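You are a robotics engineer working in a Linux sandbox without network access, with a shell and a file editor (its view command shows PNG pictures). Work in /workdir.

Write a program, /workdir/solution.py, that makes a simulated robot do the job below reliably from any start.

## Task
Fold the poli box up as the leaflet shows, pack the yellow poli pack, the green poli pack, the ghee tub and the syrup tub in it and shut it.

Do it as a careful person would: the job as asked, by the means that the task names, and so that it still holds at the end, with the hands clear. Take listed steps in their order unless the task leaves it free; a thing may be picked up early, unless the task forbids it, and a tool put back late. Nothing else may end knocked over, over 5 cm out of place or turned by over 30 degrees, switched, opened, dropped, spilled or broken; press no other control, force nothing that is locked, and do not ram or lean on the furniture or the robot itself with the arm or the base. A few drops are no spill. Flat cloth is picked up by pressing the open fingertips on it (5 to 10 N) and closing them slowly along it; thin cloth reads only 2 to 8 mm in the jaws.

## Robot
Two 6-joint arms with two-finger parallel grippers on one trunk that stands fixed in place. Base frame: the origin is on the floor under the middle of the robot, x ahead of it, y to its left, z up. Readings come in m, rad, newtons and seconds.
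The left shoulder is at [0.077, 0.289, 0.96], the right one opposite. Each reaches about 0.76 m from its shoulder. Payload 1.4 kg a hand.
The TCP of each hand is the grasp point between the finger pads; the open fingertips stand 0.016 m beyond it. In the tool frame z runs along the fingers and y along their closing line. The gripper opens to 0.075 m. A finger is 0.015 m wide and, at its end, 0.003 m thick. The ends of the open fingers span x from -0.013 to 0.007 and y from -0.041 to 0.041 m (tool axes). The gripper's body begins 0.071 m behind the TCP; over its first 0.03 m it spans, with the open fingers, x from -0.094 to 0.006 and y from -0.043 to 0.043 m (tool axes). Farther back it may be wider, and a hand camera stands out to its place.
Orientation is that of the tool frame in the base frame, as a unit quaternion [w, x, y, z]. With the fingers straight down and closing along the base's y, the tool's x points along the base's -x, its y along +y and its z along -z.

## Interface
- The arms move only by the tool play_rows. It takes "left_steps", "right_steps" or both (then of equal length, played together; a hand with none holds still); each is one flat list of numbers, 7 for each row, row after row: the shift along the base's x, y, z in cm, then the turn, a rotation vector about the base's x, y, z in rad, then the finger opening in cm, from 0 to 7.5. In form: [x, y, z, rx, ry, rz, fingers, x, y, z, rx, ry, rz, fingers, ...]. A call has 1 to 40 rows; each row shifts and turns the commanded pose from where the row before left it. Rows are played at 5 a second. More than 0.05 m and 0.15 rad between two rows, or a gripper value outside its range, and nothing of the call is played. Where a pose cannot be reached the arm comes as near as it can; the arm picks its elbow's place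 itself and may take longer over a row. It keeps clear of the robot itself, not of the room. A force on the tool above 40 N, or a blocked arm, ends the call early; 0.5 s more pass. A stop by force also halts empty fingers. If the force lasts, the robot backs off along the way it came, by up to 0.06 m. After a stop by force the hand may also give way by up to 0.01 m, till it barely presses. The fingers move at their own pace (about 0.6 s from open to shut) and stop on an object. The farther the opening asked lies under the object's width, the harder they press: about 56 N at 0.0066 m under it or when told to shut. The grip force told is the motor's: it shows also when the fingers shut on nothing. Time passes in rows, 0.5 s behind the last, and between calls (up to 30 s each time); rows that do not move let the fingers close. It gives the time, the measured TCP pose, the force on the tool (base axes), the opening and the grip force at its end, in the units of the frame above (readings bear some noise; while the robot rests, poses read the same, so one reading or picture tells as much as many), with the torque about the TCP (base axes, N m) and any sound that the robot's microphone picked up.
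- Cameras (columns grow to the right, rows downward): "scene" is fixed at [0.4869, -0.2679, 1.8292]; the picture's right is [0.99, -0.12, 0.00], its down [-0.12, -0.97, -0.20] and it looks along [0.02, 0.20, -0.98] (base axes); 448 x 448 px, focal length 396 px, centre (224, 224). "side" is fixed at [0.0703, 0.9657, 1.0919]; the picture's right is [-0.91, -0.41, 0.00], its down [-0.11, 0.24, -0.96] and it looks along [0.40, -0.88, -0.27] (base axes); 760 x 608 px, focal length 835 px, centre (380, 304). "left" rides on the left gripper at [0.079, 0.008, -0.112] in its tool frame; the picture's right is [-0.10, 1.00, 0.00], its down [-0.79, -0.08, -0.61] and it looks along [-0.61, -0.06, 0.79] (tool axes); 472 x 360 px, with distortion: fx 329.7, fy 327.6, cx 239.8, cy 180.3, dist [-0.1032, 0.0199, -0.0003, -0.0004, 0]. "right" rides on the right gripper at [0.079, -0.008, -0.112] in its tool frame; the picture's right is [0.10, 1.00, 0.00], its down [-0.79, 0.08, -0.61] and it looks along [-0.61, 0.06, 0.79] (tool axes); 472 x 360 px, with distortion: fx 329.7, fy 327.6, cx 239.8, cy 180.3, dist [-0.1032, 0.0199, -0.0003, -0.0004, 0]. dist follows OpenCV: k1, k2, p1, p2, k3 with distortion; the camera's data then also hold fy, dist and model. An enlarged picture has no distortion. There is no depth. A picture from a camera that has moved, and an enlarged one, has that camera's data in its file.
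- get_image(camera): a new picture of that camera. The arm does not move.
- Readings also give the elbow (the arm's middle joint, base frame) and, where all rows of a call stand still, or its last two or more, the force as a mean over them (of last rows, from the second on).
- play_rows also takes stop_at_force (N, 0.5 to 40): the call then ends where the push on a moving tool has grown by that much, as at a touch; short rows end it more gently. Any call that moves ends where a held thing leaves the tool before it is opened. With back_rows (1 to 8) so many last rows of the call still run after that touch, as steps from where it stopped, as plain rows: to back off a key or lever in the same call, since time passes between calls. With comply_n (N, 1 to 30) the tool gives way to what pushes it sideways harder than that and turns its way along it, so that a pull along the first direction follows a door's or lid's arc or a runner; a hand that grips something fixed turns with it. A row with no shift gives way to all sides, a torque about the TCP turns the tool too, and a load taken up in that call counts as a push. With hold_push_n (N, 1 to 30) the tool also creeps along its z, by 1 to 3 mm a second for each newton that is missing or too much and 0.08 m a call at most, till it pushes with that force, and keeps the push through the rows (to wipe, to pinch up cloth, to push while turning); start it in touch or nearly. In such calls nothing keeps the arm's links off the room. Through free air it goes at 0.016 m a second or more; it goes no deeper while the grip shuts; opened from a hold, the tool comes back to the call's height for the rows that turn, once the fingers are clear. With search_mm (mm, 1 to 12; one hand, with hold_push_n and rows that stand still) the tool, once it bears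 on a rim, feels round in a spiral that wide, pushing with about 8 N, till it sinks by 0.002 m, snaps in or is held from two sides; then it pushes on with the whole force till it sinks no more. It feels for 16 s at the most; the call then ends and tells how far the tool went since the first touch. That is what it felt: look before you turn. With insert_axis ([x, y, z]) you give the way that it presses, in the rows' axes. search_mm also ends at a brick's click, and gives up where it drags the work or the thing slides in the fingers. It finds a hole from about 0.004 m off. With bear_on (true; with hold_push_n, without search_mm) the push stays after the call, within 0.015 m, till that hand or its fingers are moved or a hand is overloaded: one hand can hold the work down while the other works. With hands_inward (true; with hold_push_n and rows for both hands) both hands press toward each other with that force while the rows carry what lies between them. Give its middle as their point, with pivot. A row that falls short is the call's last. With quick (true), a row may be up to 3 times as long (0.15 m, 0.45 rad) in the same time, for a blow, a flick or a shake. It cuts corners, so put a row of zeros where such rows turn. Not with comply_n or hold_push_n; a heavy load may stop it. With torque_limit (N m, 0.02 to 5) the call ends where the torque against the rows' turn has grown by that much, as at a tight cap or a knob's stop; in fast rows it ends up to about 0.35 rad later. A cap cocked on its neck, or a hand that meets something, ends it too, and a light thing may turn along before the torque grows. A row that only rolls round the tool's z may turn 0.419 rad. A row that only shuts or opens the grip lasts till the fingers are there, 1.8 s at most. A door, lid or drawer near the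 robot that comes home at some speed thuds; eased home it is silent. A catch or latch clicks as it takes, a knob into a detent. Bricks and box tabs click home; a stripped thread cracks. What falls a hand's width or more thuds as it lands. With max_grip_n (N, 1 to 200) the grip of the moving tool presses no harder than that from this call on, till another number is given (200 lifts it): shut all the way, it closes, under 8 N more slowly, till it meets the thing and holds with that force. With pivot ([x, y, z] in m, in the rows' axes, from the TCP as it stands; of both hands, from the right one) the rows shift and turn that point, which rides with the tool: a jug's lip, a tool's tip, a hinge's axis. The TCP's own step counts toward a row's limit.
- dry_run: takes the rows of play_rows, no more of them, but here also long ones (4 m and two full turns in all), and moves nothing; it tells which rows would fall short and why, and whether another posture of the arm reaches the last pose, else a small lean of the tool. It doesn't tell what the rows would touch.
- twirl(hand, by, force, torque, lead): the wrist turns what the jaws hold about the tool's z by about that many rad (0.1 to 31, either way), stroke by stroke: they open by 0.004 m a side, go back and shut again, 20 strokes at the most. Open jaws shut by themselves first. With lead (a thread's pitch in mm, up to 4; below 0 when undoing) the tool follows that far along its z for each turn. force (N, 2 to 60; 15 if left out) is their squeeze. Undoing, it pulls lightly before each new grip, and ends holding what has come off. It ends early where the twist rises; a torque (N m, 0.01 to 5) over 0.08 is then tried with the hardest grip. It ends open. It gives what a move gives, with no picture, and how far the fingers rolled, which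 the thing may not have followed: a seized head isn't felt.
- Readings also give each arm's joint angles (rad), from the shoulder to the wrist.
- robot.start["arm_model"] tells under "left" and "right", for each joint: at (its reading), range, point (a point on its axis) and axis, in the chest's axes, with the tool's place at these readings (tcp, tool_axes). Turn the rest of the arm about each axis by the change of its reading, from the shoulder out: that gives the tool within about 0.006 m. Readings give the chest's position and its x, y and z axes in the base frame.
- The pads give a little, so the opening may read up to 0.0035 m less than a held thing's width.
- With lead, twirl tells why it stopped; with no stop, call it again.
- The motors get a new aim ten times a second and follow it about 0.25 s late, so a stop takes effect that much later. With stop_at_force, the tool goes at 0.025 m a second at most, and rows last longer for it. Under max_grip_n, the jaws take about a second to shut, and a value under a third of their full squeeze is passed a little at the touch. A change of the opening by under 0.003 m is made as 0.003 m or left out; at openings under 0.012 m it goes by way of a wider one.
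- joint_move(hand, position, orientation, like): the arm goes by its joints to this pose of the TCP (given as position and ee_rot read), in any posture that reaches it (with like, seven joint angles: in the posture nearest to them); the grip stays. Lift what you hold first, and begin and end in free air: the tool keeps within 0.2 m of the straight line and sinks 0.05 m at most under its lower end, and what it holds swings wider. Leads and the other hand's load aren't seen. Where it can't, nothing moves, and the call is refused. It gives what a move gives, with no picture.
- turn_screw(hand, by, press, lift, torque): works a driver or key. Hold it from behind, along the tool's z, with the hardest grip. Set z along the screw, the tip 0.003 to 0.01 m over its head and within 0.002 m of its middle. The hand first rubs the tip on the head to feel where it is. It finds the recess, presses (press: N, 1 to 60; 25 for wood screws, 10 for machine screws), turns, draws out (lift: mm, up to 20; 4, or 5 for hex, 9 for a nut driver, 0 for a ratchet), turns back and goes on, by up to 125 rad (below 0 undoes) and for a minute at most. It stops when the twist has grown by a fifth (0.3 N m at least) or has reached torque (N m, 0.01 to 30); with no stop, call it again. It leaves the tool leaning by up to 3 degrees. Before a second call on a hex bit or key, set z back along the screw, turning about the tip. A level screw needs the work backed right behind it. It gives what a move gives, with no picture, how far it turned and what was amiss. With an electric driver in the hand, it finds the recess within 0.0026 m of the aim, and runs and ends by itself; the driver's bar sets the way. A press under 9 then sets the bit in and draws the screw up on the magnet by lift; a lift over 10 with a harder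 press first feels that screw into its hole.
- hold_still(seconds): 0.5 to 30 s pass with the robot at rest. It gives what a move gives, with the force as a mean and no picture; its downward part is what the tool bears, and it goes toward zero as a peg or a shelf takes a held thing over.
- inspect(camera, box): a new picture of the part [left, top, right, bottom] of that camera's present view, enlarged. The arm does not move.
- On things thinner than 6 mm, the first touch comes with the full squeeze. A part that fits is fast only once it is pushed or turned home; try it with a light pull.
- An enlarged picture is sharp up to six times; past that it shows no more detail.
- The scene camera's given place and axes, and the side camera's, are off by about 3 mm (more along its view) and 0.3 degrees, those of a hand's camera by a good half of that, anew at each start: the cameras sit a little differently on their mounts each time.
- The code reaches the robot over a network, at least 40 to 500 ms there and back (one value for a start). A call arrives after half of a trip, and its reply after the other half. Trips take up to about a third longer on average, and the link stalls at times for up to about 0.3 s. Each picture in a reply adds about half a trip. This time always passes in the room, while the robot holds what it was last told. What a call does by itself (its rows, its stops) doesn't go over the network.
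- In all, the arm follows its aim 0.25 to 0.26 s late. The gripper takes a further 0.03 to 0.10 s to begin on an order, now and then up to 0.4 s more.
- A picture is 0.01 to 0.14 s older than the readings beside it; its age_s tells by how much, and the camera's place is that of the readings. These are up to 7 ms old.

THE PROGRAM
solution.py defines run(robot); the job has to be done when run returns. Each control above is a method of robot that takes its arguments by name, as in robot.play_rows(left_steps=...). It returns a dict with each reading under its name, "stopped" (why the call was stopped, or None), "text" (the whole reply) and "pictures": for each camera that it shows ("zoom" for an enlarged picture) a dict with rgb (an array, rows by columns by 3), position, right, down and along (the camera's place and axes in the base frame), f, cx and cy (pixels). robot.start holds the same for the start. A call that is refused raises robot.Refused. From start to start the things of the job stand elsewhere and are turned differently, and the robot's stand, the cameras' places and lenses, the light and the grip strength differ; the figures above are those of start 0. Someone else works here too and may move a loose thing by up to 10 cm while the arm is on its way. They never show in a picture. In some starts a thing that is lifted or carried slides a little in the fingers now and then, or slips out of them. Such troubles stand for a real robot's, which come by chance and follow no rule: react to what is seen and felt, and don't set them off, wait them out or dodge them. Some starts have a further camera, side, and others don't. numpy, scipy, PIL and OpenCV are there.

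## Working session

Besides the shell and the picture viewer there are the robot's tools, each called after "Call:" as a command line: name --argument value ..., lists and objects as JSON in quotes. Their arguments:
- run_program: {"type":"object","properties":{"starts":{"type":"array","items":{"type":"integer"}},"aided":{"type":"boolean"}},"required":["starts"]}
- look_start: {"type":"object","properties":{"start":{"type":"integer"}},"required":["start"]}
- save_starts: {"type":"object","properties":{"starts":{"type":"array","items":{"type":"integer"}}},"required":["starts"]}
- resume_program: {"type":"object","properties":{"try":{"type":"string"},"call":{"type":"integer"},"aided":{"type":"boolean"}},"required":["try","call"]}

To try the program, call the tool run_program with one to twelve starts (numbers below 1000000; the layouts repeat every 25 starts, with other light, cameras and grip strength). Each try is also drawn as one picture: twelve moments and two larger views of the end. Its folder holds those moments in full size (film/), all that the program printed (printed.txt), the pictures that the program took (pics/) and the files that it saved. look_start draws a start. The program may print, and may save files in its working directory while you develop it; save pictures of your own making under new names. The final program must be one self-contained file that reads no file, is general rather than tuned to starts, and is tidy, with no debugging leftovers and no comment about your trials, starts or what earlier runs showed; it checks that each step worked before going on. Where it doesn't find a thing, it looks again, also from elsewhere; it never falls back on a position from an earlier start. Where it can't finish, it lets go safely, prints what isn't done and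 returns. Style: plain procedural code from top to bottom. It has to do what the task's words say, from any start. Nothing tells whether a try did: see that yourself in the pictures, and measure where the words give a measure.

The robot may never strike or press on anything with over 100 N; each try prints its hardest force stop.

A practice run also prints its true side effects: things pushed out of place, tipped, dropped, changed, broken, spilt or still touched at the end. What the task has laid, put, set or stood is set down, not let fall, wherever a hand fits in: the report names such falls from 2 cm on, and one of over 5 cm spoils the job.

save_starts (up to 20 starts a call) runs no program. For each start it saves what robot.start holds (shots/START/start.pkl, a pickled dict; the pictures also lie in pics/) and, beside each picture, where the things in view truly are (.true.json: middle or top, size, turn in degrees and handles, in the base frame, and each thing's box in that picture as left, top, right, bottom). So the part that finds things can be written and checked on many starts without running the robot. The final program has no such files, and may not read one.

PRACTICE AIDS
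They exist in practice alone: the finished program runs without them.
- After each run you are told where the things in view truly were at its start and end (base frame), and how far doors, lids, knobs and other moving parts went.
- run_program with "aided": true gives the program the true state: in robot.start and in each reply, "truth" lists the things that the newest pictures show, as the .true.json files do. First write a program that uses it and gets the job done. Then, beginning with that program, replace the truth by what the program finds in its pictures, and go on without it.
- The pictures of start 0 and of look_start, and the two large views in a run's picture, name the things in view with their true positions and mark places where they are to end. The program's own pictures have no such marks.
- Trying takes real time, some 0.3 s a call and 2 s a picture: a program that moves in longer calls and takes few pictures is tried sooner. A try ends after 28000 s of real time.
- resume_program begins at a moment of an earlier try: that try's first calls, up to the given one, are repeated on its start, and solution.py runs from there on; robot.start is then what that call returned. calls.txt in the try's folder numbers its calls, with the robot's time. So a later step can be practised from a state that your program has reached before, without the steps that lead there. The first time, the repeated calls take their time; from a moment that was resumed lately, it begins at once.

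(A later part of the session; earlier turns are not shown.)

```bash
cd /workdir; cat dev/40_cal.py dev/42_room.py
```

```text
# ---------------------------------------------------------------- calibration on the flat blank

def edge_normals(cam, points, normals):
    """Pixels of edge points, and the unit normals of the edges in the picture."""
    uv = project(cam, points)
    out = project(cam, points + normals * MM) - uv
    tangent = project(cam, points + np.cross(normals, EZ) * MM) - uv
    across = np.c_[tangent[:, 1], -tangent[:, 0]]
    across *= np.sign((across * out).sum(1))[:, None] / (np.linalg.norm(across, axis=1)[:, None] + 1e-9)
    return uv, across


def fit_blank(cam, reach, doubt):
    """Turn and shift a camera till the flat blank's edges fall on those in its picture.

    Gives the camera, the information matrix of its pose and the share of the edge points in view that were found.
    """
    points, normals = S["flat edges"]
    points, normals = to_world(points), normals @ box_axes().T
    d = (points - cam["position"]) @ cam["axes"]
    seen = (d[:, 2] > 0.03) & (np.linalg.norm(d, axis=1) < 1.5 * d[:, 2])
    points, normals = points[seen], normals[seen]
    gx, gy = slopes(cam)
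    wide_x, wide_y = slopes(cam, 1.7)
    size = np.array(gx.shape[::-1])
    uv, across = edge_normals(cam, points, normals)
    centre, span = np.array([cam["cx"], cam["cy"]]), np.arange(-reach, reach + 1, 2)
    shifts = np.stack(np.meshgrid(span, span), -1).reshape(-1, 2)
    best = (-1e9, 0.0, (0, 0))
    for roll in np.radians(np.arange(-(reach // 6), reach // 6 + 1)) * ("hand" in cam):
        px = np.round((uv - centre) @ rot(EZ * roll)[:2, :2].T + centre + shifts[:, None]).astype(int)
        inside = ((px >= 0) & (px < size)).all(-1)
        px[~inside] = 0
        fall = -(wide_x[px[..., 1], px[..., 0]] * across[:, 0] + wide_y[px[..., 1], px[..., 0]] * across[:, 1])
        score = (np.clip(fall, -0.02, 0.04) * inside).sum(1)
        best = max(best, (score.max(), roll, tuple(shifts[score.argmax()])))
    v = np.array([0, 0, 0, best[2][1] / cam["f"], -best[2][0] / cam["f"], -best[1]])
    prior = np.diag(np.asarray(doubt) ** -2.0)
    for width in (8, 6, 4, 3, 2, 2):
        uv, across = edge_normals(nudged(cam, v), points, normals)
        offsets = np.arange(-width, width + 0.1, 0.25)
        probe = uv[:, None] + offsets[:, None] * across[:, None]
        fall = -(sample(gx, probe) * across[:, :1] + sample(gy, probe) * across[:, 1:])
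        peak = fall.argmax(1)
        found = (fall.max(1) > 0.025) & (peak > 0) & (peak < len(offsets) - 1)
        J = np.stack([((project(nudged(cam, v + e * 1e-4), points) - uv) * across).sum(1) / 1e-4 for e in np.eye(6)], 1)
        step = np.zeros(6)
        for _ in range(5):
            weight = found / (1 + ((offsets[peak] - J @ step) / (width / 4)) ** 2)
            information = J.T @ (J * weight[:, None])
            step = np.linalg.solve(information + prior, J.T @ (weight * offsets[peak]) - prior @ v)
        v += step
    in_view = ((uv > 0) & (uv < size - 1)).all(1) & (sample(cam["hidden"].astype(np.uint8), uv) == 0)
    return nudged(cam, v), information, (weight > 0.4).sum() / max(in_view.sum(), 90)


def in_box_frame(cam, box):
    R = rot(EZ * box[3])
    return R.T @ (cam["position"] - box[:3]), R.T @ cam["axes"]


def sight_blank(cam, reach):
    """Measure where a camera stands to the blank, and keep that for the calibration. Tells whether the blank shows."""
    fitted, information, share = fit_blank(corrected(cam), reach, [0.01] * 3 + [0.06] * 3)
    if share < 0.55:
        return False
    slack = np.diag(np.array([0.0005] * 3 + [0.0018] * 3) ** 2) * ("hand" in cam)
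    spread = np.linalg.inv(information + np.eye(6) * 1e-3) + slack
    bare = {k: cam[k] for k in ("position", "axes", "hand", "q", "tool") if k in cam}
    S["sights"].append((bare, in_box_frame(fitted, S["box"]), np.linalg.cholesky(np.linalg.inv(spread)).T))
    card = to_world(S["flat edges"][0] - 8 * S["flat edges"][1])
    S["paper"][cam.get("hand", "scene")] = [
        np.nanmedian(probe(np.where(cam["hidden"], np.nan, np.float32(channel)), fitted, card)) for channel in np.moveaxis(cam["rgb"], -1, 0)]
    return True


def solve_calibration():
    """The errors of the arms and cameras and the blank's pose that explain all sights best."""
    slots = {"left": np.arange(23), "right": np.arange(23, 46), "scene": np.arange(46, 52)}
    guess = np.r_[ARM_GUESS, ARM_GUESS, np.zeros(6), S["box"][:2], TABLE, S["box"][3]]
    doubt = np.r_[ARM_DOUBT, ARM_DOUBT, 0.003, 0.003, 0.006, [0.005] * 3, 0.1, 0.1, 0.002, 0.5]
    x = np.r_[S["cal"]["left"], S["cal"]["right"], S["cal"]["scene"], S["box"]]

    def miss(x, cam, seen, scale):
        p, R = in_box_frame(corrected(cam, x[slots[cam.get("hand", "scene")]]), x[52:])
        return scale @ np.r_[seen[1].T @ (p - seen[0]), rotvec(seen[1].T @ R)]

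    for _ in range(3):
        A, b = np.diag(doubt ** -2.0), (guess - x) / doubt ** 2
        for sight in S["sights"]:
            r, J = miss(x, *sight), np.zeros((6, len(x)))
            for k in np.r_[slots[sight[0].get("hand", "scene")], 52:56]:
                J[:, k] = (miss(x + np.eye(len(x))[k] * 1e-5, *sight) - r) / 1e-5
            weight = 1 / (1 + r @ r / 60)
            A, b = A + weight * J.T @ J, b - weight * J.T @ r
        x = x + np.linalg.solve(A, b)
    S["cal"].update({name: x[index] for name, index in slots.items()})
    S["box"] = x[52:]
    return [float(np.linalg.norm(miss(x, *sight))) for sight in S["sights"]]


CAMERA = np.array([79.0, 0.0, -112.0])


def viewpoints(hand, thing, distances, count):
    """Poses, differing in all joints, from which a hand's camera looks at a thing."""
    rng, poses = np.random.default_rng(0), []
    solids = [tray_solid(), *panels()]
    for _ in range(1500):
        target = to_world([rng.uniform(-90, 90), rng.uniform(-130, 60), 0], thing)
        R = (turn(EZ, heading(hand, target)) @ turn(EY, rng.uniform(-50, 15)) @ turn(EX, rng.uniform(-35, 35))
             @ turn(EZ, rng.uniform(-90, 90)) @ DOWN)
        look = R @ unit([-0.4, 0, 0.9])
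        eye = target - look * rng.uniform(*distances)
        pose = eye - R @ CAMERA * MM, R, 75.0, NO_LOAD
        if look[2] > -0.7 or eye[0] < 0.23 or pose[0][0] < 0.25 or pose[0][2] < TABLE + 0.085:
            continue
        q, room = inverse(hand, *pose[:2])
        if room > 0.05 and abs(q[5]) < 1.7 and abs(q[3]) < 1.4 and q[2] > 0.45 and rank([(0, hand, [pose], None)], solids, least=20):
            poses.append((q, pose))
        if len(poses) == 50:
            break
    chosen = poses[:1]
    while len(chosen) < min(count, len(poses)):
        chosen.append(max(poses, key=lambda a: min(np.linalg.norm((a[0] - b[0]) * [2, 2, 1, 2, 2, 1]) for b in chosen)))
    return [pose for _, pose in sorted(chosen, key=lambda a: a[0][5])]


def calibrate(overview):
    """Let both hands look at the flat blank, and work out the errors. Tells whether all sights agree."""
    S["sights"], pictures = [], [overview]
    if not sight_blank(overview, 12):
        return False
    solve_calibration()
    for hand in HANDS:
        for k, pose in enumerate(viewpoints(hand, S["box"], (0.21, 0.3), 7)):
            travel(hand, pose, 130 if k == 0 else 0)
            pictures.append(hand_picture(hand))
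            if sight_blank(pictures[-1], 48 if k < 3 else 24):
                solve_calibration()
        park(hand)
    S["sights"] = []
    if not sight_blank(scene_picture(surroundings("box", 0.01)), 4):
        return False
    for picture in pictures[1:]:
        sight_blank(picture, 12)
    misses = solve_calibration()
    good = [sight[0].get("hand") for sight, miss in zip(S["sights"], misses) if miss < 8]
    return all(good.count(hand) >= 4 for hand in HANDS)


# ---------------------------------------------------------------- the room

LEAFLET = np.array([0.21, 0.185, 0.258])  # half its width, and how far back and up its sheet slopes
PACK, TUB, TRAY = np.array([62.5, 23, 13]), np.array([21, 21, 15.5]), np.array([130, 100, 6])  # half sizes, mm
LABEL = np.array([5.5, 5.0])  # the border about a pack's label
# in the order of packing: half size and place in the box
GOODS = {"yellow poli pack": (PACK, (0, -50)), "green poli pack": (PACK, (0, 4)),
         "ghee tub": (TUB, (-36, 54)), "syrup tub": (TUB, (36, 54))}


def robot_mask(cam):
    """What the robot covers in a picture of the scene camera."""
    mask = np.zeros(cam["rgb"].shape[:2], np.uint8)
    paint(mask, cam, np.array([(x, y, z) for x in (-0.06, 0.18) for y in (-0.44, 0.44) for z in (0.779, 0.9)]))
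    for hand in HANDS:
        for middle, radius in zip(balls(hand, joints(hand), gap(hand)), RADII):
            size = (radius + 0.012 + 0.01 * (radius > 0.04)) * cam["f"] / ((middle - cam["position"]) @ cam["axes"][:, 2])
            cv2.circle(mask, project(cam, middle).round().astype(int).tolist(), int(size) + 1, 1, -1)
    return mask > 0


def cells(points):
    """Indices of points in the table plan."""
    index = np.round((np.asarray(points)[..., :2] - PLAN[:2]) / PLAN[2]).astype(int)
    return tuple(np.moveaxis(np.clip(index, 0, np.array(PLAN[3:]) - 1), -1, 0))


def fill(outlines):
    """The cells of the table plan within polygons."""
    mask = np.zeros(PLAN[3:], np.uint8)
    for outline in outlines:
        cv2.fillPoly(mask, [np.round((np.asarray(outline)[:, :2] - PLAN[:2]) / PLAN[2]).astype(np.int32)[:, ::-1].copy()], 1)
    return mask > 0


def largest(mask):
    labels = ndimage.label(mask)[0]
    return mask & (labels == np.argmax(np.r_[0, np.bincount(labels.ravel())[1:]]))


def distances(mask):
    """How far (mm) each cell of the plan is from the marked ones."""
    return np.minimum(cv2.distanceTransform(np.uint8(~mask), cv2.DIST_L2, 5), 300) * PLAN[2] / MM


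def rectangle(mask):
    """The pose of the least rectangle about cells of the plan, with its x along its length."""
    middle, size, degrees = cv2.minAreaRect((np.argwhere(mask) * PLAN[2] + PLAN[:2]).astype(np.float32))
    return np.array([*middle, S["box"][2], np.radians(degrees + 90 * (size[1] > size[0]))])


def footprint(pose, half):
    return to_world(np.array([(1, 1, 0), (1, -1, 0), (-1, -1, 0), (-1, 1, 0)]) * half, pose)


def solid(pose, half):
    return block(pose[:3] + EZ * half[2] * MM, rot(EZ * pose[3]), half * MM)


def tray_solid():
    return solid(S["tray"], TRAY + [0, 0, 12])


def in_frame(pose, points):
    """Points (mm) in the frame of a thing."""
    return (points - pose[:3]) @ rot(EZ * pose[3]) / MM


def carrier(name):
    """What one of the goods lies on: the box, the tray or the table."""
    for thing, half in (("box", [90, 95]), ("tray", TRAY[:2])):
        if (np.abs(in_frame(S[thing], S["goods"][name][:3])[:2]) < half).all():
            return thing
    return "table"


def find_leaflet(cams, blank):
    """The middle of the foot of the leaflet's sheet and the way it faces, or None."""
    def rim(out):
        u, v = np.linspace(-0.95, 0.95, 14), np.linspace(0.05, 0.7, 6)
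        sides = [np.c_[0 * v + sign * (1 + out), v, v] for sign in (-1, 1)]
        return np.vstack([np.c_[u, 0 * u - out, 0 * u + max(0, -out)], *sides]) * LEAFLET

    u, v = (g.ravel() for g in np.meshgrid(np.linspace(-0.8, 0.8, 6), [0.2, 0.45, 0.7]))
    inner, outer = np.vstack([rim(-0.025), rim(-0.06), np.c_[u, v, v] * LEAFLET]), np.vstack([rim(0.03), rim(0.12)])
    maps = []
    for cam in cams:
        rgb = cam["rgb"].astype(np.float32) / S["paper"]["scene"]
        white = (rgb[..., 2] > 0.9 * rgb[..., 0]) & (rgb.min(2) > 0.55)
        white = ndimage.gaussian_filter(ndimage.binary_closing(white, iterations=2) * 2.0 - 1, 1.2)
        own = np.zeros(white.shape, np.uint8)
        cv2.fillConvexPoly(own, cv2.convexHull(project(cam, plan_points(TABLE)[blank]).astype(np.int32)), 1)
        maps.append(np.where(cam["hidden"], 0, np.where(own, -1, white)))
    white = np.pad(np.sum(maps, 0) / np.maximum(np.sum(np.array(maps) != 0, 0), 1), 1)

    def score(poses):
        c, s = np.cos(poses[:, 2:]), np.sin(poses[:, 2:])
        total = 0
        for sign, P in ((1, inner), (-1, outer)):
            world = np.stack([poses[:, :1] + c * P[:, 0] - s * P[:, 1], poses[:, 1:2] + s * P[:, 0] + c * P[:, 1], TABLE + P[:, 2] + 0 * c], -1)
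            px = np.clip(project(cams[0], world).round().astype(int) + 1, 0, len(white) - 1)
            total = total + sign * white[px[..., 1], px[..., 0]].sum(1)
        return total

    poses = np.mgrid[0.25:1.0:0.02, -0.5:0.8:0.02, -2.2:0.3:0.08].reshape(3, -1).T
    for step in (0.005, 0.002, 0.002):
        poses = poses[score(poses).argmax()] + np.mgrid[-3:4, -3:4, -3:4].reshape(3, -1).T * step * np.array([1, 1, 4])
    scores = score(poses)
    return poses[scores.argmax()] if scores.max() > 30 else None


def read_room(cams):
    """From pictures of the flat blank on its table: where the table is, and what stands on it."""
    blank = fill([to_world(np.c_[panel[3], np.zeros(len(panel[3]))]) for panel in PANELS.values()])
    views = np.array([plan_view(cam, TABLE) for cam in cams])
    seen = np.array([plan_view(dict(cam, rgb=~cam["hidden"] * np.float32(1)), TABLE) > 0.99 for cam in cams])
    view = ndimage.gaussian_filter(np.where(seen[-1, ..., None], views[-1], views[0]), (1, 1, 0)) + 4
    seen = seen.any(0)
    paper = S["paper"]["scene"] = np.median(view[blank & seen], 0)
    tint = np.log(view[..., ::2] / view[..., 1:2])
    ring = ndimage.binary_dilation(blank, iterations=12) & ~ndimage.binary_dilation(blank, iterations=3) & seen
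    wood = np.median(tint[ring & (tint[..., 0] - tint[..., 1] > np.log(paper[0] / paper[2]) + 0.12)], 0)
    table = seen & (np.abs(tint - wood) < [0.11, 0.13]).all(-1) & (view[..., 1] > 0.22 * paper[1])
    table = ndimage.binary_opening(table | ndimage.binary_dilation(blank, iterations=2), iterations=2)
    labels = ndimage.label(table)[0]
    table &= np.bincount(labels.ravel())[labels] > 2500
    sure = table & ~ndimage.binary_dilation(blank, iterations=3) | ndimage.binary_erosion(blank, iterations=12)
    top = fill([cv2.convexHull((np.argwhere(sure) * PLAN[2] + PLAN[:2]).astype(np.float32))[:, 0]])
    things = ndimage.binary_opening(top & seen & ~table & (np.abs(tint - wood) > 0.2).any(-1), iterations=5)
    teal = seen & top & (tint[..., 0] - np.log(paper[0] / paper[1]) < -0.3)
    S["tray"] = rectangle(teal & ndimage.binary_fill_holes(largest(ndimage.binary_closing(teal, iterations=3))))
    known = [footprint(S["tray"], TRAY)]
    leaflet = find_leaflet(cams, blank)
    if leaflet is not None:
        foot, M = np.array([*leaflet[:2], TABLE]), rot(EZ * leaflet[2])
        A, b = block(foot + M @ (LEAFLET * [0, 0.5, 0.5]), M, LEAFLET * [1, 0.55, 0.53])
        face = M @ unit([0, -LEAFLET[2], LEAFLET[1]])
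        S["room"]["leaflet"] = np.vstack([A, face]), np.r_[b, face @ foot + 0.005]
        sheet = foot + np.array([(1, 0, 0), (1, 1, 1), (-1, 1, 1), (-1, 0, 0)]) * LEAFLET @ M.T
        eye = cams[0]["position"]
        known.append(eye + (sheet - eye) * (eye[2] - TABLE) / (eye[2] - sheet[:, 2:]))
    things = ndimage.binary_opening(things & ~ndimage.binary_dilation(fill(known), iterations=8), iterations=4)
    trunk = np.linalg.norm(plan_points(0), axis=-1) < 0.11
    S["clutter"], S["top"] = distances(things | trunk), distances(~top)
    for hand, way in zip(HANDS, (EY, -EY)):  # beyond the table's ends there may be a wall
        S["room"][hand] = -way[None], np.array([-max(0.53, (plan_points(0)[top] @ way).max())])


def outline_points(angles, names=PANELS, step=15):
    """Points along the edges of the panels, in the box frame."""
    frames, points = panel_frames(angles), []
    for name in names:
        flat = np.vstack([along_outline(PANELS[name][3], step)[0], PANELS[name][3]])
        points.append(np.c_[flat, np.full(len(flat), CARD / 2)] @ frames[name][0].T + frames[name][1])
    return np.vstack(points)


def swept(states):
    return np.vstack([outline_points({**S["angles"], **state}, step=25) for state in states])


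def placed(points, boxes):
    """Points of the box frame in the base frame, for each of many poses of the box."""
    c, s, (x, y, z) = np.cos(boxes[:, 3:]), np.sin(boxes[:, 3:]), np.asarray(points, float).T * MM
    return np.stack([c * x - s * y, s * x + c * y, z + 0 * c], -1) + boxes[:, None, :3]


def floor_room(name):
    """How far each cell of the plan is from what lies on the table, other than this thing and its load."""
    outlines = [footprint(pose, GOODS[k][0]) for k, pose in S["goods"].items() if carrier(k) == "table"]
    if name != "tray":
        outlines.append(footprint(S["tray"], TRAY))
    else:
        lows = [to_world(points[points[:, 2] < 45]) for points in (outline_points(S["angles"], [panel], 5) for panel in PANELS)]
        outlines += [cv2.convexHull(low[:, :2].astype(np.float32))[:, 0] for low in lows if len(low)]
    return distances(fill(outlines))


def footing(name, poses, shapes=()):
    """How well the table bears the box or the tray at many poses: 10 is safe. A tipped box bears on the wall that is down."""
    def inside(*points):
        return S["top"][cells(placed([(*point, 0) for point in points], poses))].min(1)

    x, y = (80, 85) if name == "box" else (105, 75)
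    margins = [inside((x, y), (x, -y), (-x, y), (-x, -y)) + 6, (inside((0, 80 * (name == "box"))) - 20) / 3]
    return np.min(margins + [inside((0, 185 * np.sign(shape["base"]))) / 2 for shape in shapes if "base" in shape], 0)


def elbow_room(name, poses, points, floor=None, shapes=()):
    """How far (mm) points of the box or the tray keep from all else, and no more than its footing, at many poses."""
    world, floor = placed(points, poses), floor_room(name) if floor is None else floor
    gaps = [floor[cells(world[:, points[:, 2] < 45])].min(1), S["clutter"][cells(world[:, points[:, 2] < 120])].min(1),
            footing(name, poses, shapes)]
    gaps += [(A @ world.swapaxes(1, 2) - b[:, None]).max(1).min(1) / MM for A, b in (SHELF, *S["room"].values())]
    return np.min(gaps, 0)
```

```bash
cd /workdir; cat dev/44_track.py
```

```text
# ---------------------------------------------------------------- following the box, the tray and the goods

SWEEPS = {"back wall": (0, 93, 1.2), "lid": (-6, 99, 1.5), "lid flap": (-27, 100, 3), **dict.fromkeys(FRONT, (0, 97, 3))}


def tints(cam, blur=0.8):
    """The logarithms of a picture's red, green and blue, less those of the card; what is hidden has none."""
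    rgb = ndimage.gaussian_filter(cam["rgb"].astype(np.float32), (blur, blur, 0))
    rgb[cam["hidden"]] = np.nan
    return np.moveaxis(np.log((rgb + 8) / (np.float32(S["paper"][cam.get("hand", "scene")]) + 8)), -1, 0)


def edge_image(cam, blur):
    """Two measures by which card stands out against wood and cut edges: its paleness, and its hue, which shade does not change."""
    red, _, blue = tints(cam, blur)
    return np.dstack([np.maximum(1.6 * blue - 0.6 * red, -1.5), 2 * np.minimum(blue - red, 0)])


def probe(image, cam, points):
    """A picture's values at points in the room."""
    uv = project(cam, points).astype(np.float32).reshape(-1, points.shape[-2], 2)
    return cv2.remap(image, uv, None, cv2.INTER_LINEAR, borderValue=[np.nan] * 4).reshape(points.shape[:-1] + image.shape[2:])


def search(score, pose, reach, spin, size):
    """The pose within a reach (m) and a spin (degrees) that scores best, and its score. The thing is so many m across."""
    for step in (0.004, 0.002, 0.001, 0.0005):
        n, m = int(reach / step), int(np.radians(spin) * size / step / 2)
        poses = pose + np.mgrid[-n:n + 1, -n:n + 1, 0:1, -m:m + 1].reshape(4, -1).T * [step, step, 0, 2 * step / size]
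        scores = np.concatenate([score(part) for part in np.array_split(poses, len(poses) // 2000 + 1)])
        pose, reach, spin = poses[scores.argmax()], 1.1 * step, np.degrees(2.2 * step / size) * (spin > 0)
    return pose, scores.max()


def screened(points, eye, solids):
    """Whether solids stand between points and an eye."""
    hidden, rays = np.zeros(len(points), bool), eye - points
    for A, b in solids:
        room, rate = b - points @ A.T, rays @ A.T + 1e-12
        first, last = np.where(rate < 0, room / rate, 0.005).max(1), np.where(rate > 0, room / rate, 1).min(1)
        hidden |= np.maximum(first, 0.005) < last
    return hidden


def box_edges():
    """Points on the panels' outlines and their normals, and the numbers of their panels and of those beyond (-1: none)."""
    edges = []
    for own, (name, (parent, _, _, outline)) in enumerate(PANELS.items()):
        points, normals = along_outline(outline, 4)
        beyond = np.full(len(points), -1)
        for k, (neighbour, (its_parent, _, _, its_outline)) in enumerate(PANELS.items()):
            if neighbour == parent or its_parent == name:
                beyond[within(its_outline, points + normals)] = k
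        edges.append((np.c_[points, 0 * beyond + CARD / 2], np.c_[normals, 0 * beyond], 0 * beyond + own, beyond))
    return [np.concatenate(column) for column in zip(*edges)]


def edge_frames(angles):
    """The edge points in the box frame, the ways out of their panels, and the normals of their inner faces and of those beyond."""
    (points, normals, own, beyond), (R, t) = S["edges"], map(np.array, zip(*panel_frames(angles).values()))
    return (R[own] @ points[..., None])[..., 0] + t[own], (R[own] @ normals[..., None])[..., 0], R[own, :, 2], R[beyond, :, 2]


def wall_closed(angles):
    return sum(angles[name] for name in FRONT) > 245


def edge_probes(angles, cam, width):
    """Which edge points show, the way across them in the picture, and for each two pale points and a dark one.

    A cut edge that faces the camera is a dark line. A face is paler than the room beyond it, and than a face that looks up less.
    """
    points, out, face, next_face = edge_frames(angles)
    view = to_box(cam["position"]) - points
    view /= np.linalg.norm(view, axis=1)[:, None]
    across = cross(cross(face, out), view)
    across *= (np.sign((across * out).sum(1)) / np.linalg.norm(across, axis=1))[:, None]
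    cut, facing_eye = S["edges"][3] < 0, (face * view).sum(1)
    up = np.sign(facing_eye) * face[:, 2] > 0.3
    ridge = ~cut & (facing_eye < 0) & ((face * next_face).sum(1) < 0.85) & (up | ((next_face * view).sum(1) > 0))
    dark = cut & ((out * view).sum(1) > 0.45)
    pale = ~dark & (np.abs(facing_eye) > 0.2) & (cut | ridge) & (up | (points[:, 2] > 60))
    points = points + (face * np.sign(facing_eye)[:, None] + out * ridge[:, None]) * (pale * CARD / 2)[:, None]
    buried = np.isin(S["edges"][2], [list(PANELS).index(name) for name in EARS[:2]]) & wall_closed(angles)
    frames, shown = panel_frames(angles), np.flatnonzero((dark | pale) & ~buried)
    solids = [SHELF, *S["room"].values(), *others(None), *(slab(name, frames) for name in PANELS)]
    shown = shown[~screened(to_world(points[shown]), cam["position"], solids)]
    offsets = np.where(dark[shown, None], [-1.5 - width, 1.5 + width, 0], [-width, -width, width])
    return shown, across[shown], points[shown] + offsets.T[..., None] * across[shown]


def contrast(image, cam, probes):
    """How clearly (0 to 1) edges show at probes; less than 0 where there is none, and 0 where they are hidden."""
    values = probe(image, cam, probes)
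    one, two, dark = np.moveaxis(values + np.roll(values, 1, -2), -3, 0) / 2  # neighbours even out the flutes
    step = np.maximum((one + two) / 2 - dark, 0).sum(-1) / 1.5
    return np.nan_to_num(step / (step + 0.15) - 0.25)


def fit_box(cam, image, doubts):
    """Adjust the box's pose and the angles that are in doubt till its edges fall on those in a picture."""
    names, prior = list(doubts), np.diag(np.array([50, 50, 20, *doubts.values()]) ** -2.0)
    total = np.zeros(len(prior))
    for width in (5, 4, 3, 2):
        shown, across, probes = edge_probes(S["angles"], cam, 1.2)
        offsets = np.arange(-width, width + 0.1, 0.4)
        scores = contrast(image, cam, to_world(probes + offsets[:, None, None, None] * across))
        peak, points = scores.argmax(0), edge_frames(S["angles"])[0][shown]
        found = (scores.max(0) > 0.12) & (peak > 0) & (peak < len(offsets) - 1)
        shifts = [EX, EY, np.cross(EZ, points) * np.radians(1)]
        shifts += [edge_frames({**S["angles"], name: S["angles"][name] + 1})[0][shown] - points for name in names]
        J, step = np.stack([(shift * across).sum(1) for shift in shifts], 1), np.zeros(len(prior))
        for _ in range(5):
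            weight = 0.3 * found / (1 + ((offsets[peak] - J @ step) / (width / 3)) ** 2)
            step = np.linalg.solve(J.T @ (J * weight[:, None]) + prior, J.T @ (weight * offsets[peak]) - prior @ total)
        total += step
        S["box"] = np.r_[to_world([*step[:2], 0]), S["box"][3] + np.radians(step[2])]
        S["angles"].update({name: S["angles"][name] + change for name, change in zip(names, step[3:])})
    scores = contrast(image, cam, to_world(edge_probes(S["angles"], cam, 1.2)[2]))
    return (scores > 0.1).sum() / max(80, (scores != 0).sum())


def borne_by(names):
    """These panels and all that hang on them."""
    names = list(names)
    for name, panel in PANELS.items():
        if panel[0] in names and name not in names:
            names.append(name)
    return names


def track_box(cam, expected, reach, spin):
    """Find the box near where it was, and the angles of the panels that were to change. Tells what share of its edges shows."""
    sharp, soft = edge_image(cam, 0.7), edge_image(cam, 1.3)
    before, loose = dict(S["angles"]), borne_by(expected)

    def fit(angles):
        return contrast(soft, cam, to_world(edge_probes(angles, cam, 2.0)[2])).sum()

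    def find_pose(reach, spin, skip):
        shown, _, probes = edge_probes(S["angles"], cam, 2.5)
        probes = probes[:, ~np.isin(np.array(list(PANELS))[S["edges"][2][shown]], skip)]
        probes = probes[:, np.arange(probes.shape[1]) % max(4, probes.shape[1] // 40) < 4]
        if probes.shape[1] > 20:
            S["box"] = search(lambda poses: contrast(soft, cam, placed(probes.reshape(-1, 3), poses).reshape(-1, *probes.shape)).sum(1),
                              S["box"], reach, spin, 0.35)[0]

    def choices(name):
        low, high, step = SWEEPS.get(name, (-78 * (name in EARS), 112, 3))
        return [{}] + [{name: a} for a in np.arange(low, high, step) if name in expected or abs(a - S["angles"][name]) < 14]

    def settle(states):
        S["angles"] = max(({**S["angles"], **state} for state in states), key=lambda angles: fit(angles) - sum(
            abs(a - S["angles"][name]) / (30 if name in expected else 5) for name, a in angles.items()))

    S["angles"].update(expected)
    find_pose(reach, spin, loose)
    settle({k: before[k] + (v - before[k]) * s for k, v in expected.items()} for s in np.linspace(1, 0, 25))
    if "lid flap" in expected:
        settle({**a, **b} for a in choices("back wall") for b in choices("lid flap") if abs(a.get("back wall", 0) - S["angles"]["back wall"]) < 14)
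    raised = [name for name in PANELS if name in expected or abs(before[name]) > 10]
    for names in (raised, expected):
        for name in names:
            settle(choices(name))
    find_pose(0.008, 2, [])
    locked = dict.fromkeys([*FRONT, *EARS[:2]], 90.0) if wall_closed(S["angles"]) else {}
    S["angles"].update(locked)
    return fit_box(cam, sharp, {name: 10 if name in expected else 3 for name in raised if name not in locked})


def hue_of(name, cam):
    """How much (0 to 1) each pixel has the colour of the tray or of one of the goods."""
    r, g, b = tints(cam)
    hue = {"tray": (g - r - 0.05) / 0.3, "yellow poli pack": (np.minimum(r, g) - b - 0.45) / 0.5,
           "green poli pack": (g - np.maximum(r, b) - 0.05) / 0.35, "ghee tub": (r + b - 2 * g + 0.1 + np.minimum(r - g, 0)) / 0.7,
           "syrup tub": (b - g - np.maximum(r - g, 0) - 0.05) / 0.4}[name]
    return np.clip(hue, 0, 1), b


def locate(name, cam, pose, reach, spin):
    """The pose of the tray or of one of the goods, and how well (0 to 1) it shows there."""
    hue, blue = hue_of(name, cam)
    half = TRAY if name == "tray" else GOODS[name][0]
    if half is TUB:
        normals = np.array([turn(EZ, a)[:2, 0] for a in range(0, 360, 12)])
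        points = normals * half[0]
    else:
        corners = np.array([(1, 1), (-1, 1), (-1, -1), (1, -1)]) * (half[:2] - LABEL * (half is PACK))
        points, normals = along_outline(corners, half[0] / 7)
    beyond = (normals @ in_frame(pose, cam["position"])[:2] < 0) | (half is PACK)
    rings = np.vstack([np.c_[points + normals * off, np.where(beyond, 2 * half[2], 3)] for off in (-2.2, 2.2)])

    def score(poses):
        world = placed(rings, poses).reshape(len(poses), 2, -1, 3)
        inner, outer = np.moveaxis(probe(hue, cam, world), 1, 0)
        if half is PACK:  # a white label in a coloured border
            step = np.clip(-np.diff(probe(blue, cam, world), axis=1)[:, 0] / 1.2, -0.2, 1)
            gain = step * (0.3 + 0.7 * outer)
        else:
            gain = inner - outer
        return np.nansum(gain, 1) / np.maximum(np.isfinite(gain).sum(1), 0.6 * len(points))

    return search(score, pose, reach, spin * (half is not TUB), 2 * half[0] * MM)


def surroundings(name, margin, expected={}):
    """Points that enclose a thing, with a margin (m)."""
    if name == "box":
        points = to_world(swept([{}, expected]))
    else:
        points = footprint(place_of(name), TRAY if name == "tray" else GOODS[name][0])
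    return np.vstack([points + (x, y, 0) for x in (-margin, margin) for y in (-margin, margin)])


def place_of(name):
    return S["goods"][name] if name in GOODS else S[name]


def views(name, expected):
    """Pictures to look for a thing in, each with the reach and spin of the search: first close, then wide, then from the hands."""
    yield corrected(scene_picture(surroundings(name, 0.02, expected))), 0.028, 10
    yield corrected(scene_picture(surroundings(name, 0.13, expected))), 0.14, 90 if name in GOODS else 36
    for hand in HANDS:
        for pose in viewpoints(hand, place_of(name), (0.27, 0.4), 2):
            travel(hand, pose, 130)
            cam = corrected(hand_picture(hand))
            park(hand)
            yield cam, 0.12, 90 if name in GOODS else 36


def measure(name, cam, reach, spin, expected={}):
    """Take note of where a picture shows a thing. Tells whether it does."""
    start, angles = place_of(name), dict(S["angles"])
    if name == "box":
        quality = track_box(cam, expected, reach, spin) - 0.3
        pose, S["box"] = S["box"], start
    else:
        pose, quality = locate(name, cam, start, reach, spin)
    if quality < 0.27:
        S["angles"] = angles
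    elif name in GOODS:
        S["goods"][name] = pose
    else:
        shift(name, pose)
    return quality >= 0.27


def look_at(name, expected={}):
    """Measure anew where a thing is; of the box, also how the panels stand that were expected to change."""
    for cam, reach, spin in views(name, expected):
        if measure(name, cam, reach, spin, expected):
            if reach > 0.1:
                measure(name, *next(views(name, {})))
            return
    raise Trouble("the " + name + " is not to be seen")


def make_sure(name):
    """With a hand over it, see that nobody has moved the box or the tray."""
    cam = corrected(scene_picture(surroundings(name, 0.02)))
    if name == "box":
        probes = edge_probes(S["angles"], cam, 2.5)[2]
        scores = contrast(edge_image(cam, 1.3), cam, to_world(probes))
        gone = (scores < 0).sum() > 30 + (scores > 0).sum()
    else:
        gone = locate(name, cam, S[name], 0.008, 2)[1] < 0.15 and locate(name, cam, S[name], 0.11, 20)[1] > 0.3
    S["alarms"] = (S["alarms"] + 1) * gone
    if S["alarms"] == 1:
        raise Setback("the " + name + " has been moved")
```

```bash
cd /workdir; cat dev/45_slide.py dev/50_fold.py
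```

```text
# ---------------------------------------------------------------- sliding the box and the tray

GRID = np.array([0.02, 0.02, 0, np.radians(10)])
WAY = np.array([1, 1, 0, 0.15])  # what a shift and a turn count toward the length of a way
GOOD = 54  # the merit of a plan that leaves room for errors


def shape_of(name):
    if name == "box":
        return outline_points(S["angles"], step=30)
    rim = along_outline(footprint(np.zeros(4), TRAY)[:, :2] / MM, 15)[0]
    return np.c_[rim, np.full(len(rim), 40)]


def carried(pose, start, end):
    """Where a pose that keeps its place on a thing is when the thing has been moved."""
    M = rot(EZ * (end[3] - start[3]))
    return end[:3] + M @ (pose[0] - start[:3]), M @ pose[1], pose[2], (pose[3].reshape(2, 3) @ M.T).ravel()


def carried_solids(solids, start, end):
    M = rot(EZ * (end[3] - start[3]))
    return [(A @ M.T, b + A @ (M.T @ end[:3] - start[:3]), *rest) for A, b, *rest in solids]


def shift(name, pose):
    """Take note that the box or the tray has moved, with what lies on it."""
    for k in [k for k in S["goods"] if carrier(k) == name]:
        S["goods"][k] = np.r_[to_world(in_frame(S[name], S["goods"][k][:3]), pose), S["goods"][k][3] + pose[3] - S[name][3]]
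    S[name] = pose


def standing_sides():
    return [name for name in SIDES if S["angles"][name] > 70 and S["angles"]["back wall"] + S["angles"]["lid"] < 120]


def ways(name, floor=None):
    """The poses to which the box or the tray can be slid, the lengths of the ways, and a function that gives a way."""
    turns = 18 if name == "tray" or standing_sides() else 0
    index = np.mgrid[-25:26, -30:31, 0:1, -turns:turns + 1][:, :, :, 0]
    poses, points, floor = S[name] + np.moveaxis(index, 0, -1) * GRID, shape_of(name), floor_room(name) if floor is None else floor
    reach = np.min([np.linalg.norm((poses[:, :, 0, :3] - foot)[..., :2], axis=-1) for foot, _ in S["feet"].values()], 0)
    near = (S["top"][cells(poses[:, :, 0])] > 60) & (reach < max(0.62, reach[25, 30] + 0.02))
    near[25, 30] = True
    room = np.full(poses.shape[:3], -np.inf)
    for k in range(room.shape[2]):
        room[near, k] = elbow_room(name, poses[near, k], points, floor)
    free = room > min(room[25, 30, turns] - 2, 8)
    number = np.pad(np.where(free, np.cumsum(free).reshape(free.shape) - 1, -1), 1, constant_values=-1)
    poses, room, links = poses[free], room[free], []
    for step in np.mgrid[-1:2, -1:2, -1:2].reshape(3, -1).T[:13]:
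        a, b = number.ravel(), np.roll(number, step, (0, 1, 2)).ravel()
        a, b = a[(a >= 0) & (b >= 0)], b[(a >= 0) & (b >= 0)]
        links.append((np.linalg.norm((poses[a] - poses[b]) * WAY, axis=1) * (1 + 40 / np.maximum(room[[a, b]].min(0), 2) ** 1.5), a, b))
    length, a, b = (np.concatenate(column) for column in zip(*links))
    grips, banned = handles(name), np.zeros(len(poses), bool)

    def spanned():
        open_ = ~banned[a] & ~banned[b]
        return dijkstra(sparse.csr_matrix((length[open_], (a[open_], b[open_])), (len(poses),) * 2), False, number[26, 31, turns + 1], True)

    def route(pose):
        """The way to a pose, along all of which a hand can take the thing, or None."""
        for _ in range(6):
            lengths, before = spanned()
            chain = [np.linalg.norm((poses - pose) * WAY, axis=1).argmin()]
            if np.isinf(lengths[chain[0]]):
                break
            while before[chain[-1]] >= 0:
                chain.append(before[chain[-1]])
            path, done = poses[chain[::-1]], 0
            while done < len(path) - 1 and (count := next_leg(grips, path[done:], 4)[1]) > 1:
                done += count - 1
            if done == len(path) - 1:
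                return path
            near = np.linalg.norm((poses - path[done + 1]) * WAY, axis=1)
            banned[near < np.linalg.norm((poses - path[max(0, done - 1)]) * WAY, axis=1).clip(0, 0.05)] = True
        return None

    lengths = spanned()[0]
    kept = np.isfinite(lengths) & ((room > 10) | (lengths == 0))
    return poses[kept], lengths[kept], route


def along(option, start, poses, fixed, riding):
    """An option's clearance when the thing that it works on, and the obstacles that ride with it, are at each of many poses."""
    hand, gaps = option[1], np.full(len(poses), -np.inf)
    p, R, opening, load = (a[0] for a in stacked([option[2]]))
    spins = Rotation.from_rotvec((poses[:, 3:] - start[3]) * EZ).as_matrix()
    p, R = (p - start[:3]) @ spins.swapaxes(1, 2) + poses[:, None, :3], spins[:, None] @ R
    fit = np.flatnonzero(inverse(hand, p, R)[1].min(1) > 0.03)
    for part in np.array_split(fit, len(fit) // 300 + 1) if len(fit) else []:
        loads = (load.reshape(-1, 3) @ spins[part].swapaxes(1, 2)).reshape(len(part), -1, 6)
        clear, middles = assess(hand, p[part], R[part], opening + 0 * loads[..., 0], loads, fixed)
        middles = (middles[:, ::2] - poses[part, None, None, :3]) @ spins[part, None] + start[:3]
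        gaps[part] = np.min([clear] + [distance(middles, solid).min(1) / MM for solid in riding], 0)
    return gaps


def rough_merits(options, start, poses, fixed, riding, enough=20):
    """For each of many poses of a thing, the merit of the best option for one hand."""
    merits = np.full(len(poses), -np.inf)
    for option in sorted(options, key=lambda option: option[0]):
        open_ = np.flatnonzero(merits < 0.7 * enough - option[0])
        if len(open_):
            gaps = along(option, start, poses[open_], fixed, riding)
            merits[open_] = np.maximum(merits[open_], np.where(gaps > 0, np.minimum(gaps, enough) - option[0], -np.inf))
    return merits


def on_thing(thing, point, axes, opening):
    """The pose with the fingertips at a point, given in the frame of a thing."""
    M = rot(EZ * thing[3])
    return thing[:3] + M @ (point - axes[:, 2] * TIP) * MM, M @ axes, float(opening), NO_LOAD


def handles(name):
    """Options to slide a thing, the fixed obstacles and those that ride with it. Its details tell how hard a hand presses."""
    grips = []
    if name == "tray":
        riding = [solid(pose, GOODS[k][0]) for k, pose in S["goods"].items() if carrier(k) == "tray"]
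        rim = [(x * 128, y, 90) for x in (-1, 1) for y in (-70, 0, 70)] + [(x, y * 98, 0) for y in (-1, 1) for x in (-100, -45, 45, 100)]
        for x, y, yaw in rim:
            for flip in (0, 180):
                for tilt, sway in ((-42, 0), (-28, 0), (-14, 0), (0, 0), (20, 0), (0, -12), (0, 12), (-20, -12), (-20, 12)):
                    axes = turn(EZ, yaw + flip) @ turn(EX, sway) @ turn(EY, tilt) @ DOWN
                    grip = on_thing(S["tray"], np.array([x, y, 4 + abs(tilt) / 10]), axes, 28)
                    grips.append((abs(tilt) / 6 + abs(sway) / 2, loaded(grip, -EZ * 3), 0))
        fixed = panels()
    else:
        for side in standing_sides():
            for y in (-55, -20, 20, 55):
                for flip in (-1, 1):
                    grips += [(abs(lean) / 5 + abs(y) / 30, tool((PANELS[side][1][0], y, 28), turn(EX, lean) @ facing(EX, flip), 30), 0)
                              for lean in (-35, -18, 0, 18, 35)]
        shut = S["angles"]["back wall"] > 45
        for x, y, z in [] if grips else [(0, -91, 51)] if shut else [(x, y, CARD + 1) for x in (-45, 0, 45) for y in (-50, 0, 50)]:
            for yaw in (90, 270) if shut else range(0, 360, 30):
                grips += [(abs(tilt) / 6 + np.hypot(x, y) / 30, tool((x, y, z + abs(tilt) / 12), turn(EZ, yaw) @ turn(EY, tilt) @ DOWN, 70), 10)
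                          for tilt in (-36, -18, 0, 18)]
        fixed, riding = [tray_solid()], [] if shut else sweeping([{}], SIDES)
    options = [(cost, hand, [raised(grip, 85), grip], press) for cost, grip, press in grips for hand in HANDS]
    return sorted(options, key=lambda option: option[0]), S[name], fixed, riding


def next_leg(grips, path, least):
    """The best option to take a thing along a path, and for how many of its poses that will do."""
    options, start, fixed, riding = grips
    best = (-np.inf, None, 0)
    moved = [(*option[:2], [carried(pose, start, path[0]) for pose in option[2]], option[3]) for option in options]
    riding = carried_solids(riding, start, path[0])
    for merit, option, _ in rank(moved, fixed + riding, least):
        if 12 * len(path) + min(merit, 15 - option[0]) > best[0]:
            gaps = along(option, path[0], path, fixed, riding)
            count = np.argmin(np.r_[gaps, 0] > least)
            best = max(best, (12 * count + gaps[:count].min(initial=15) - option[0], option, count), key=lambda entry: entry[0])
    return best[1:]


def drag(name, option, path):
    """Pinch a thing or press on it, and take it along a path."""
    _, hand, (above, grip), press = option
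    travel(hand, above, 90, name)
    move(hand, grip, step=8)
    held = grip if press else (*grip[:2], 0.0, NO_LOAD)
    poses = [carried(held, path[0], pose) for pose in path]
    if press:
        push = unit((path[-1] - path[0])[:3]) * (0.35 * press + 0.4 * len(S["packed"]))
        move(hand, loaded(held, -EZ * press), *[loaded(pose, push - EZ * press) for pose in poses], loaded(poses[-1], -EZ * press), poses[-1], step=12)
    else:
        play({hand: [(*held[:3], grip[3])] * 4})
        if not 0.8 < gap(hand) < 7:
            raise Setback("the pinch missed")
        move(hand, *poses, step=12)
    end = (*poses[-1][:2], grip[2], NO_LOAD)
    play({hand: [end] * 4})
    move(hand, raised(end, 85), step=12)


def slide(name, path):
    """Take the box or the tray along a path, with as few grips as will do."""
    if path is None:
        raise Setback("there is no way to slide the " + name)
    while len(path) > 1:
        path = np.vstack([S[name], path[1:]])
        option, count = next_leg(handles(name), path, 0)
        if count < 2:
            raise Setback("no hand can take the " + name + " farther")
        drag(name, option, path[:count])
        shift(name, path[count - 1])
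        park(option[1])
        look_at(name)
        path = path[count - 1:]


def best_station(job, least, enough):
    """The merit of the best place for a job, if it has more than the least, and the way there."""
    start, (boxes, lengths, route) = S["box"], ways("box")
    works, obstacles, holds, hold_obstacles, *shapes = job + (None, [])[len(job) - 2:]
    kept = (np.round((boxes - start)[:, [0, 1, 3]] / GRID[[0, 1, 3]]).sum(1) % 2 == 0) | (len(boxes) < 1500)
    reach = np.array([np.linalg.norm((boxes[:, :3] - foot)[:, :2], axis=1) for foot, _ in S["feet"].values()])
    kept &= (reach.max(0) < 0.68 if holds else True) & (reach.min(0) < 0.56)
    if shapes:
        kept[kept] = elbow_room("box", boxes[kept], swept(shapes)[::2], None, shapes) > 10
    boxes, costs, tried = boxes[kept], 18 * lengths[kept], []
    hopes = 50 + rough_merits(works, start, boxes, [tray_solid()], obstacles) - costs - 100 * np.maximum(reach.max(0)[kept] - 0.54, 0) * bool(holds)
    while len(boxes) and len(tried) < 70:
        k, best = hopes.argmax(), max([least] + [entry[0] for entry in tried])
        if hopes[k] <= best + 2 or len(tried) > 8 and best > enough:
            break
        S["box"] = boxes[k]
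        moved = [(*option[:2], [carried(pose, start, boxes[k]) for pose in option[2]], None) for option in works]
        merit = plan(moved, carried_solids(obstacles, start, boxes[k]), holds, carried_solids(hold_obstacles, start, boxes[k]), *shapes)[0]
        S["box"] = start
        tried.append((merit - costs[k], k))
        off = np.linalg.norm((boxes - boxes[k]) * WAY, axis=1)
        hopes = np.where(off < 0.03, -np.inf, hopes - np.clip(hopes[k] - tried[-1][0], -10, 35) * 0.7 * np.exp(-(off / 0.09) ** 2))
    for merit, k in sorted(tried, reverse=True)[:6]:
        if merit > least and (path := route(boxes[k])) is not None:
            return merit, path
    return -np.inf, None


def stow_tray():
    """Slide the tray out of the way, to where a hand can still take it. Tells whether it has moved."""
    trays, lengths, route = ways("tray")
    outlines = placed(shape_of("tray")[::3], trays)[..., :2]
    gains = np.minimum(np.linalg.norm(outlines - [0.42, 0.08], axis=-1).min(1), 0.3) - 0.12 * lengths
    better = np.argsort(-gains)[:600]
    better = better[gains[better] > gains[lengths.argmin()] + 0.02]
    options, start, fixed, riding = handles("tray")
    better = better[rough_merits(options, start, trays[better], fixed, riding) > 8]
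    for k in spread(trays[better], gains[better], 4):
        if (path := route(trays[better[k]])) is not None:
            slide("tray", path)
            return True
    return False


def spread(poses, merits, count):
    """Indices of the best poses that lie well apart."""
    merits, chosen = merits.copy(), []
    while len(chosen) < count and np.isfinite(merits).any():
        chosen.append(merits.argmax())
        merits[np.linalg.norm((poses - poses[chosen[-1]]) * WAY, axis=1) < 0.035] = -np.inf
    return np.array(chosen, int)


def ready(job, good=50):
    """Bring the box to a place where a job can be done, and give the options for the two hands."""
    for _ in range(4):
        here = job()
        merit, work, hold = plan(*here)
        if merit > good:
            break
        better, path = best_station(here, merit + 2, good)
        if max(better, merit) < good - 12 and stow_tray():
            merit, work, hold = plan(*here)
            better, path = best_station(here, merit + 2, good)
        if path is None:
            break
        slide("box", path)
        good, work = min(good, better - 8), None
    if not work:
        raise Setback("there is no room for it")
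    return work, hold


# ---------------------------------------------------------------- folding

TORQUE = 1.6  # what a crease needs to go on folding, N mm for each mm of its length
OVERFOLD = 152.0  # folded this far, a crease comes back to about a right angle


def springs_back_to(angle):
    return max(0.0, 0.62 * (angle - 13))


def on_panel(name, point, angle=None):
    """Where a point of the flat blank is now, or would be with its panel at this angle."""
    point = np.asarray(point, float)
    while name != "base":
        parent, hinge, axis, _ = PANELS[name]
        hinge = np.array([*hinge, CARD / 2])
        point = turn(axis, S["angles"][name] if angle is None else angle) @ (point - hinge) + hinge
        name, angle = parent, None
    return point


def facing(out, flip):
    """Tool axes with the fingers straight down, closing along a direction."""
    return np.array([cross(flip * out, -EZ), flip * out, -EZ]).T


def pad_corner(axes, side, opening):
    """The lowest corner of a finger's pad, in the tool frame."""
    return np.array([np.clip(-60 * axes[2, 0], -6.3, 6.3), side * opening / 2, TIP])


def holds_at(places, press, push=(0, 0, 0)):
    """A function that gives the options for pressing the blank on the table with shut fingers, at places (cost, x, y)."""
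    tilts = ((0, 0), (15, -15), (15, 15), (22, 0), (32, -15), (32, 15), (35, 0), (46, 0))
    costs, heights, leans = (np.array(column) for column in zip(*(
        (tilt / 12 + abs(sway) / 15 + abs(roll) / 60, CARD + 2 + tilt / 15, turn(EY, -tilt) @ turn(EX, sway) @ turn(EZ, roll) @ DOWN)
        for tilt, sway in tilts for roll in (-90, -45, 0, 45, 90))))

    def options():
        found, force = [], box_axes() @ push - EZ * press
        for hand in HANDS:
            for cost, x, y in places:
                axes = turn(EZ, heading(hand, to_world([x, y, 0]))) @ leans
                arms = axes[:, :, 2] * TIP * MM
                poses = zip(to_world([x, y, 0]) + np.outer(heights * MM, EZ) - arms, axes, 0 * costs, np.c_[force + 0 * arms, cross(arms, force)])
                found += [(cost + more, hand, [pose], (press, 0.65, 0)) for more, pose in zip(costs, poses)]
        return found

    return options


def take_hold(hold):
    _, hand, (pose,), (press, *_) = hold
    loose = (*pose[:3], NO_LOAD)
    travel(hand, (pose[0] + EZ * 0.012, *loose[1:]), 90, "box")
    move(hand, loose, loaded(pose, -EZ * press), step=4)


def loaded(pose, force):
    """The pose with a force (base frame) at the fingertips."""
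    return (*pose[:3], np.r_[force, np.cross(pose[1][:, 2] * TIP * MM, force)])


def work(hand, poses, hold, step=5.0):
    """Move one hand while the other holds the blank down and against its push."""
    path, last = [], S["aim"][hand]
    for pose in poses:
        path += line(last, pose, step)
        last = pose
    held = [loaded(hold[2][0], -hold[3][1] * pose[3][:3] * [1, 1, 0] - EZ * hold[3][0]) for pose in path]
    play({hand: path, hold[1]: held})


def pinch_and_turn(hand, strokes, hold, dwell=0.0):
    come, fold, back, go = strokes
    if hold:
        take_hold(hold)
    travel(hand, come[0], 80, None if hold else "box")
    move(hand, come[1], step=8)
    play({hand: [come[2]] * 4})
    if not 0.8 < gap(hand) < 7:
        raise Setback("the pinch missed")
    move(hand, *fold, step=10)
    if dwell:
        S["reply"] = S["robot"].hold_still(seconds=dwell)
    move(hand, *back, step=10)
    play({hand: [go[0]] * 3})
    move(hand, go[1], step=12)


def attempt(job, action, expected, good=50):
    """Do a job once, get the hands clear, and see how near the panels have come to the angles that are expected."""
    try:
        (_, hand, _, strokes), hold = ready(job, good)
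        action(hand, strokes, hold)
        park(hand)
        park(other(hand))
    except Setback as reason:
        print("setback:", reason)
        let_go()
    look_at("box", expected)


def handiest(names, least, job):
    """One after the other, the panel that is easiest to work on of those that do not yet rest at the least angle."""
    for tries in range(3 * len(names) + 3):
        left = [name for name in names if S["angles"][name] < least - tries // len(names)]
        if not left:
            return
        yield max(left, key=lambda name: plan(*job(name))[0]) if left[1:] else left[0]
    raise Trouble("the " + left[0] + " will not stay folded")
```

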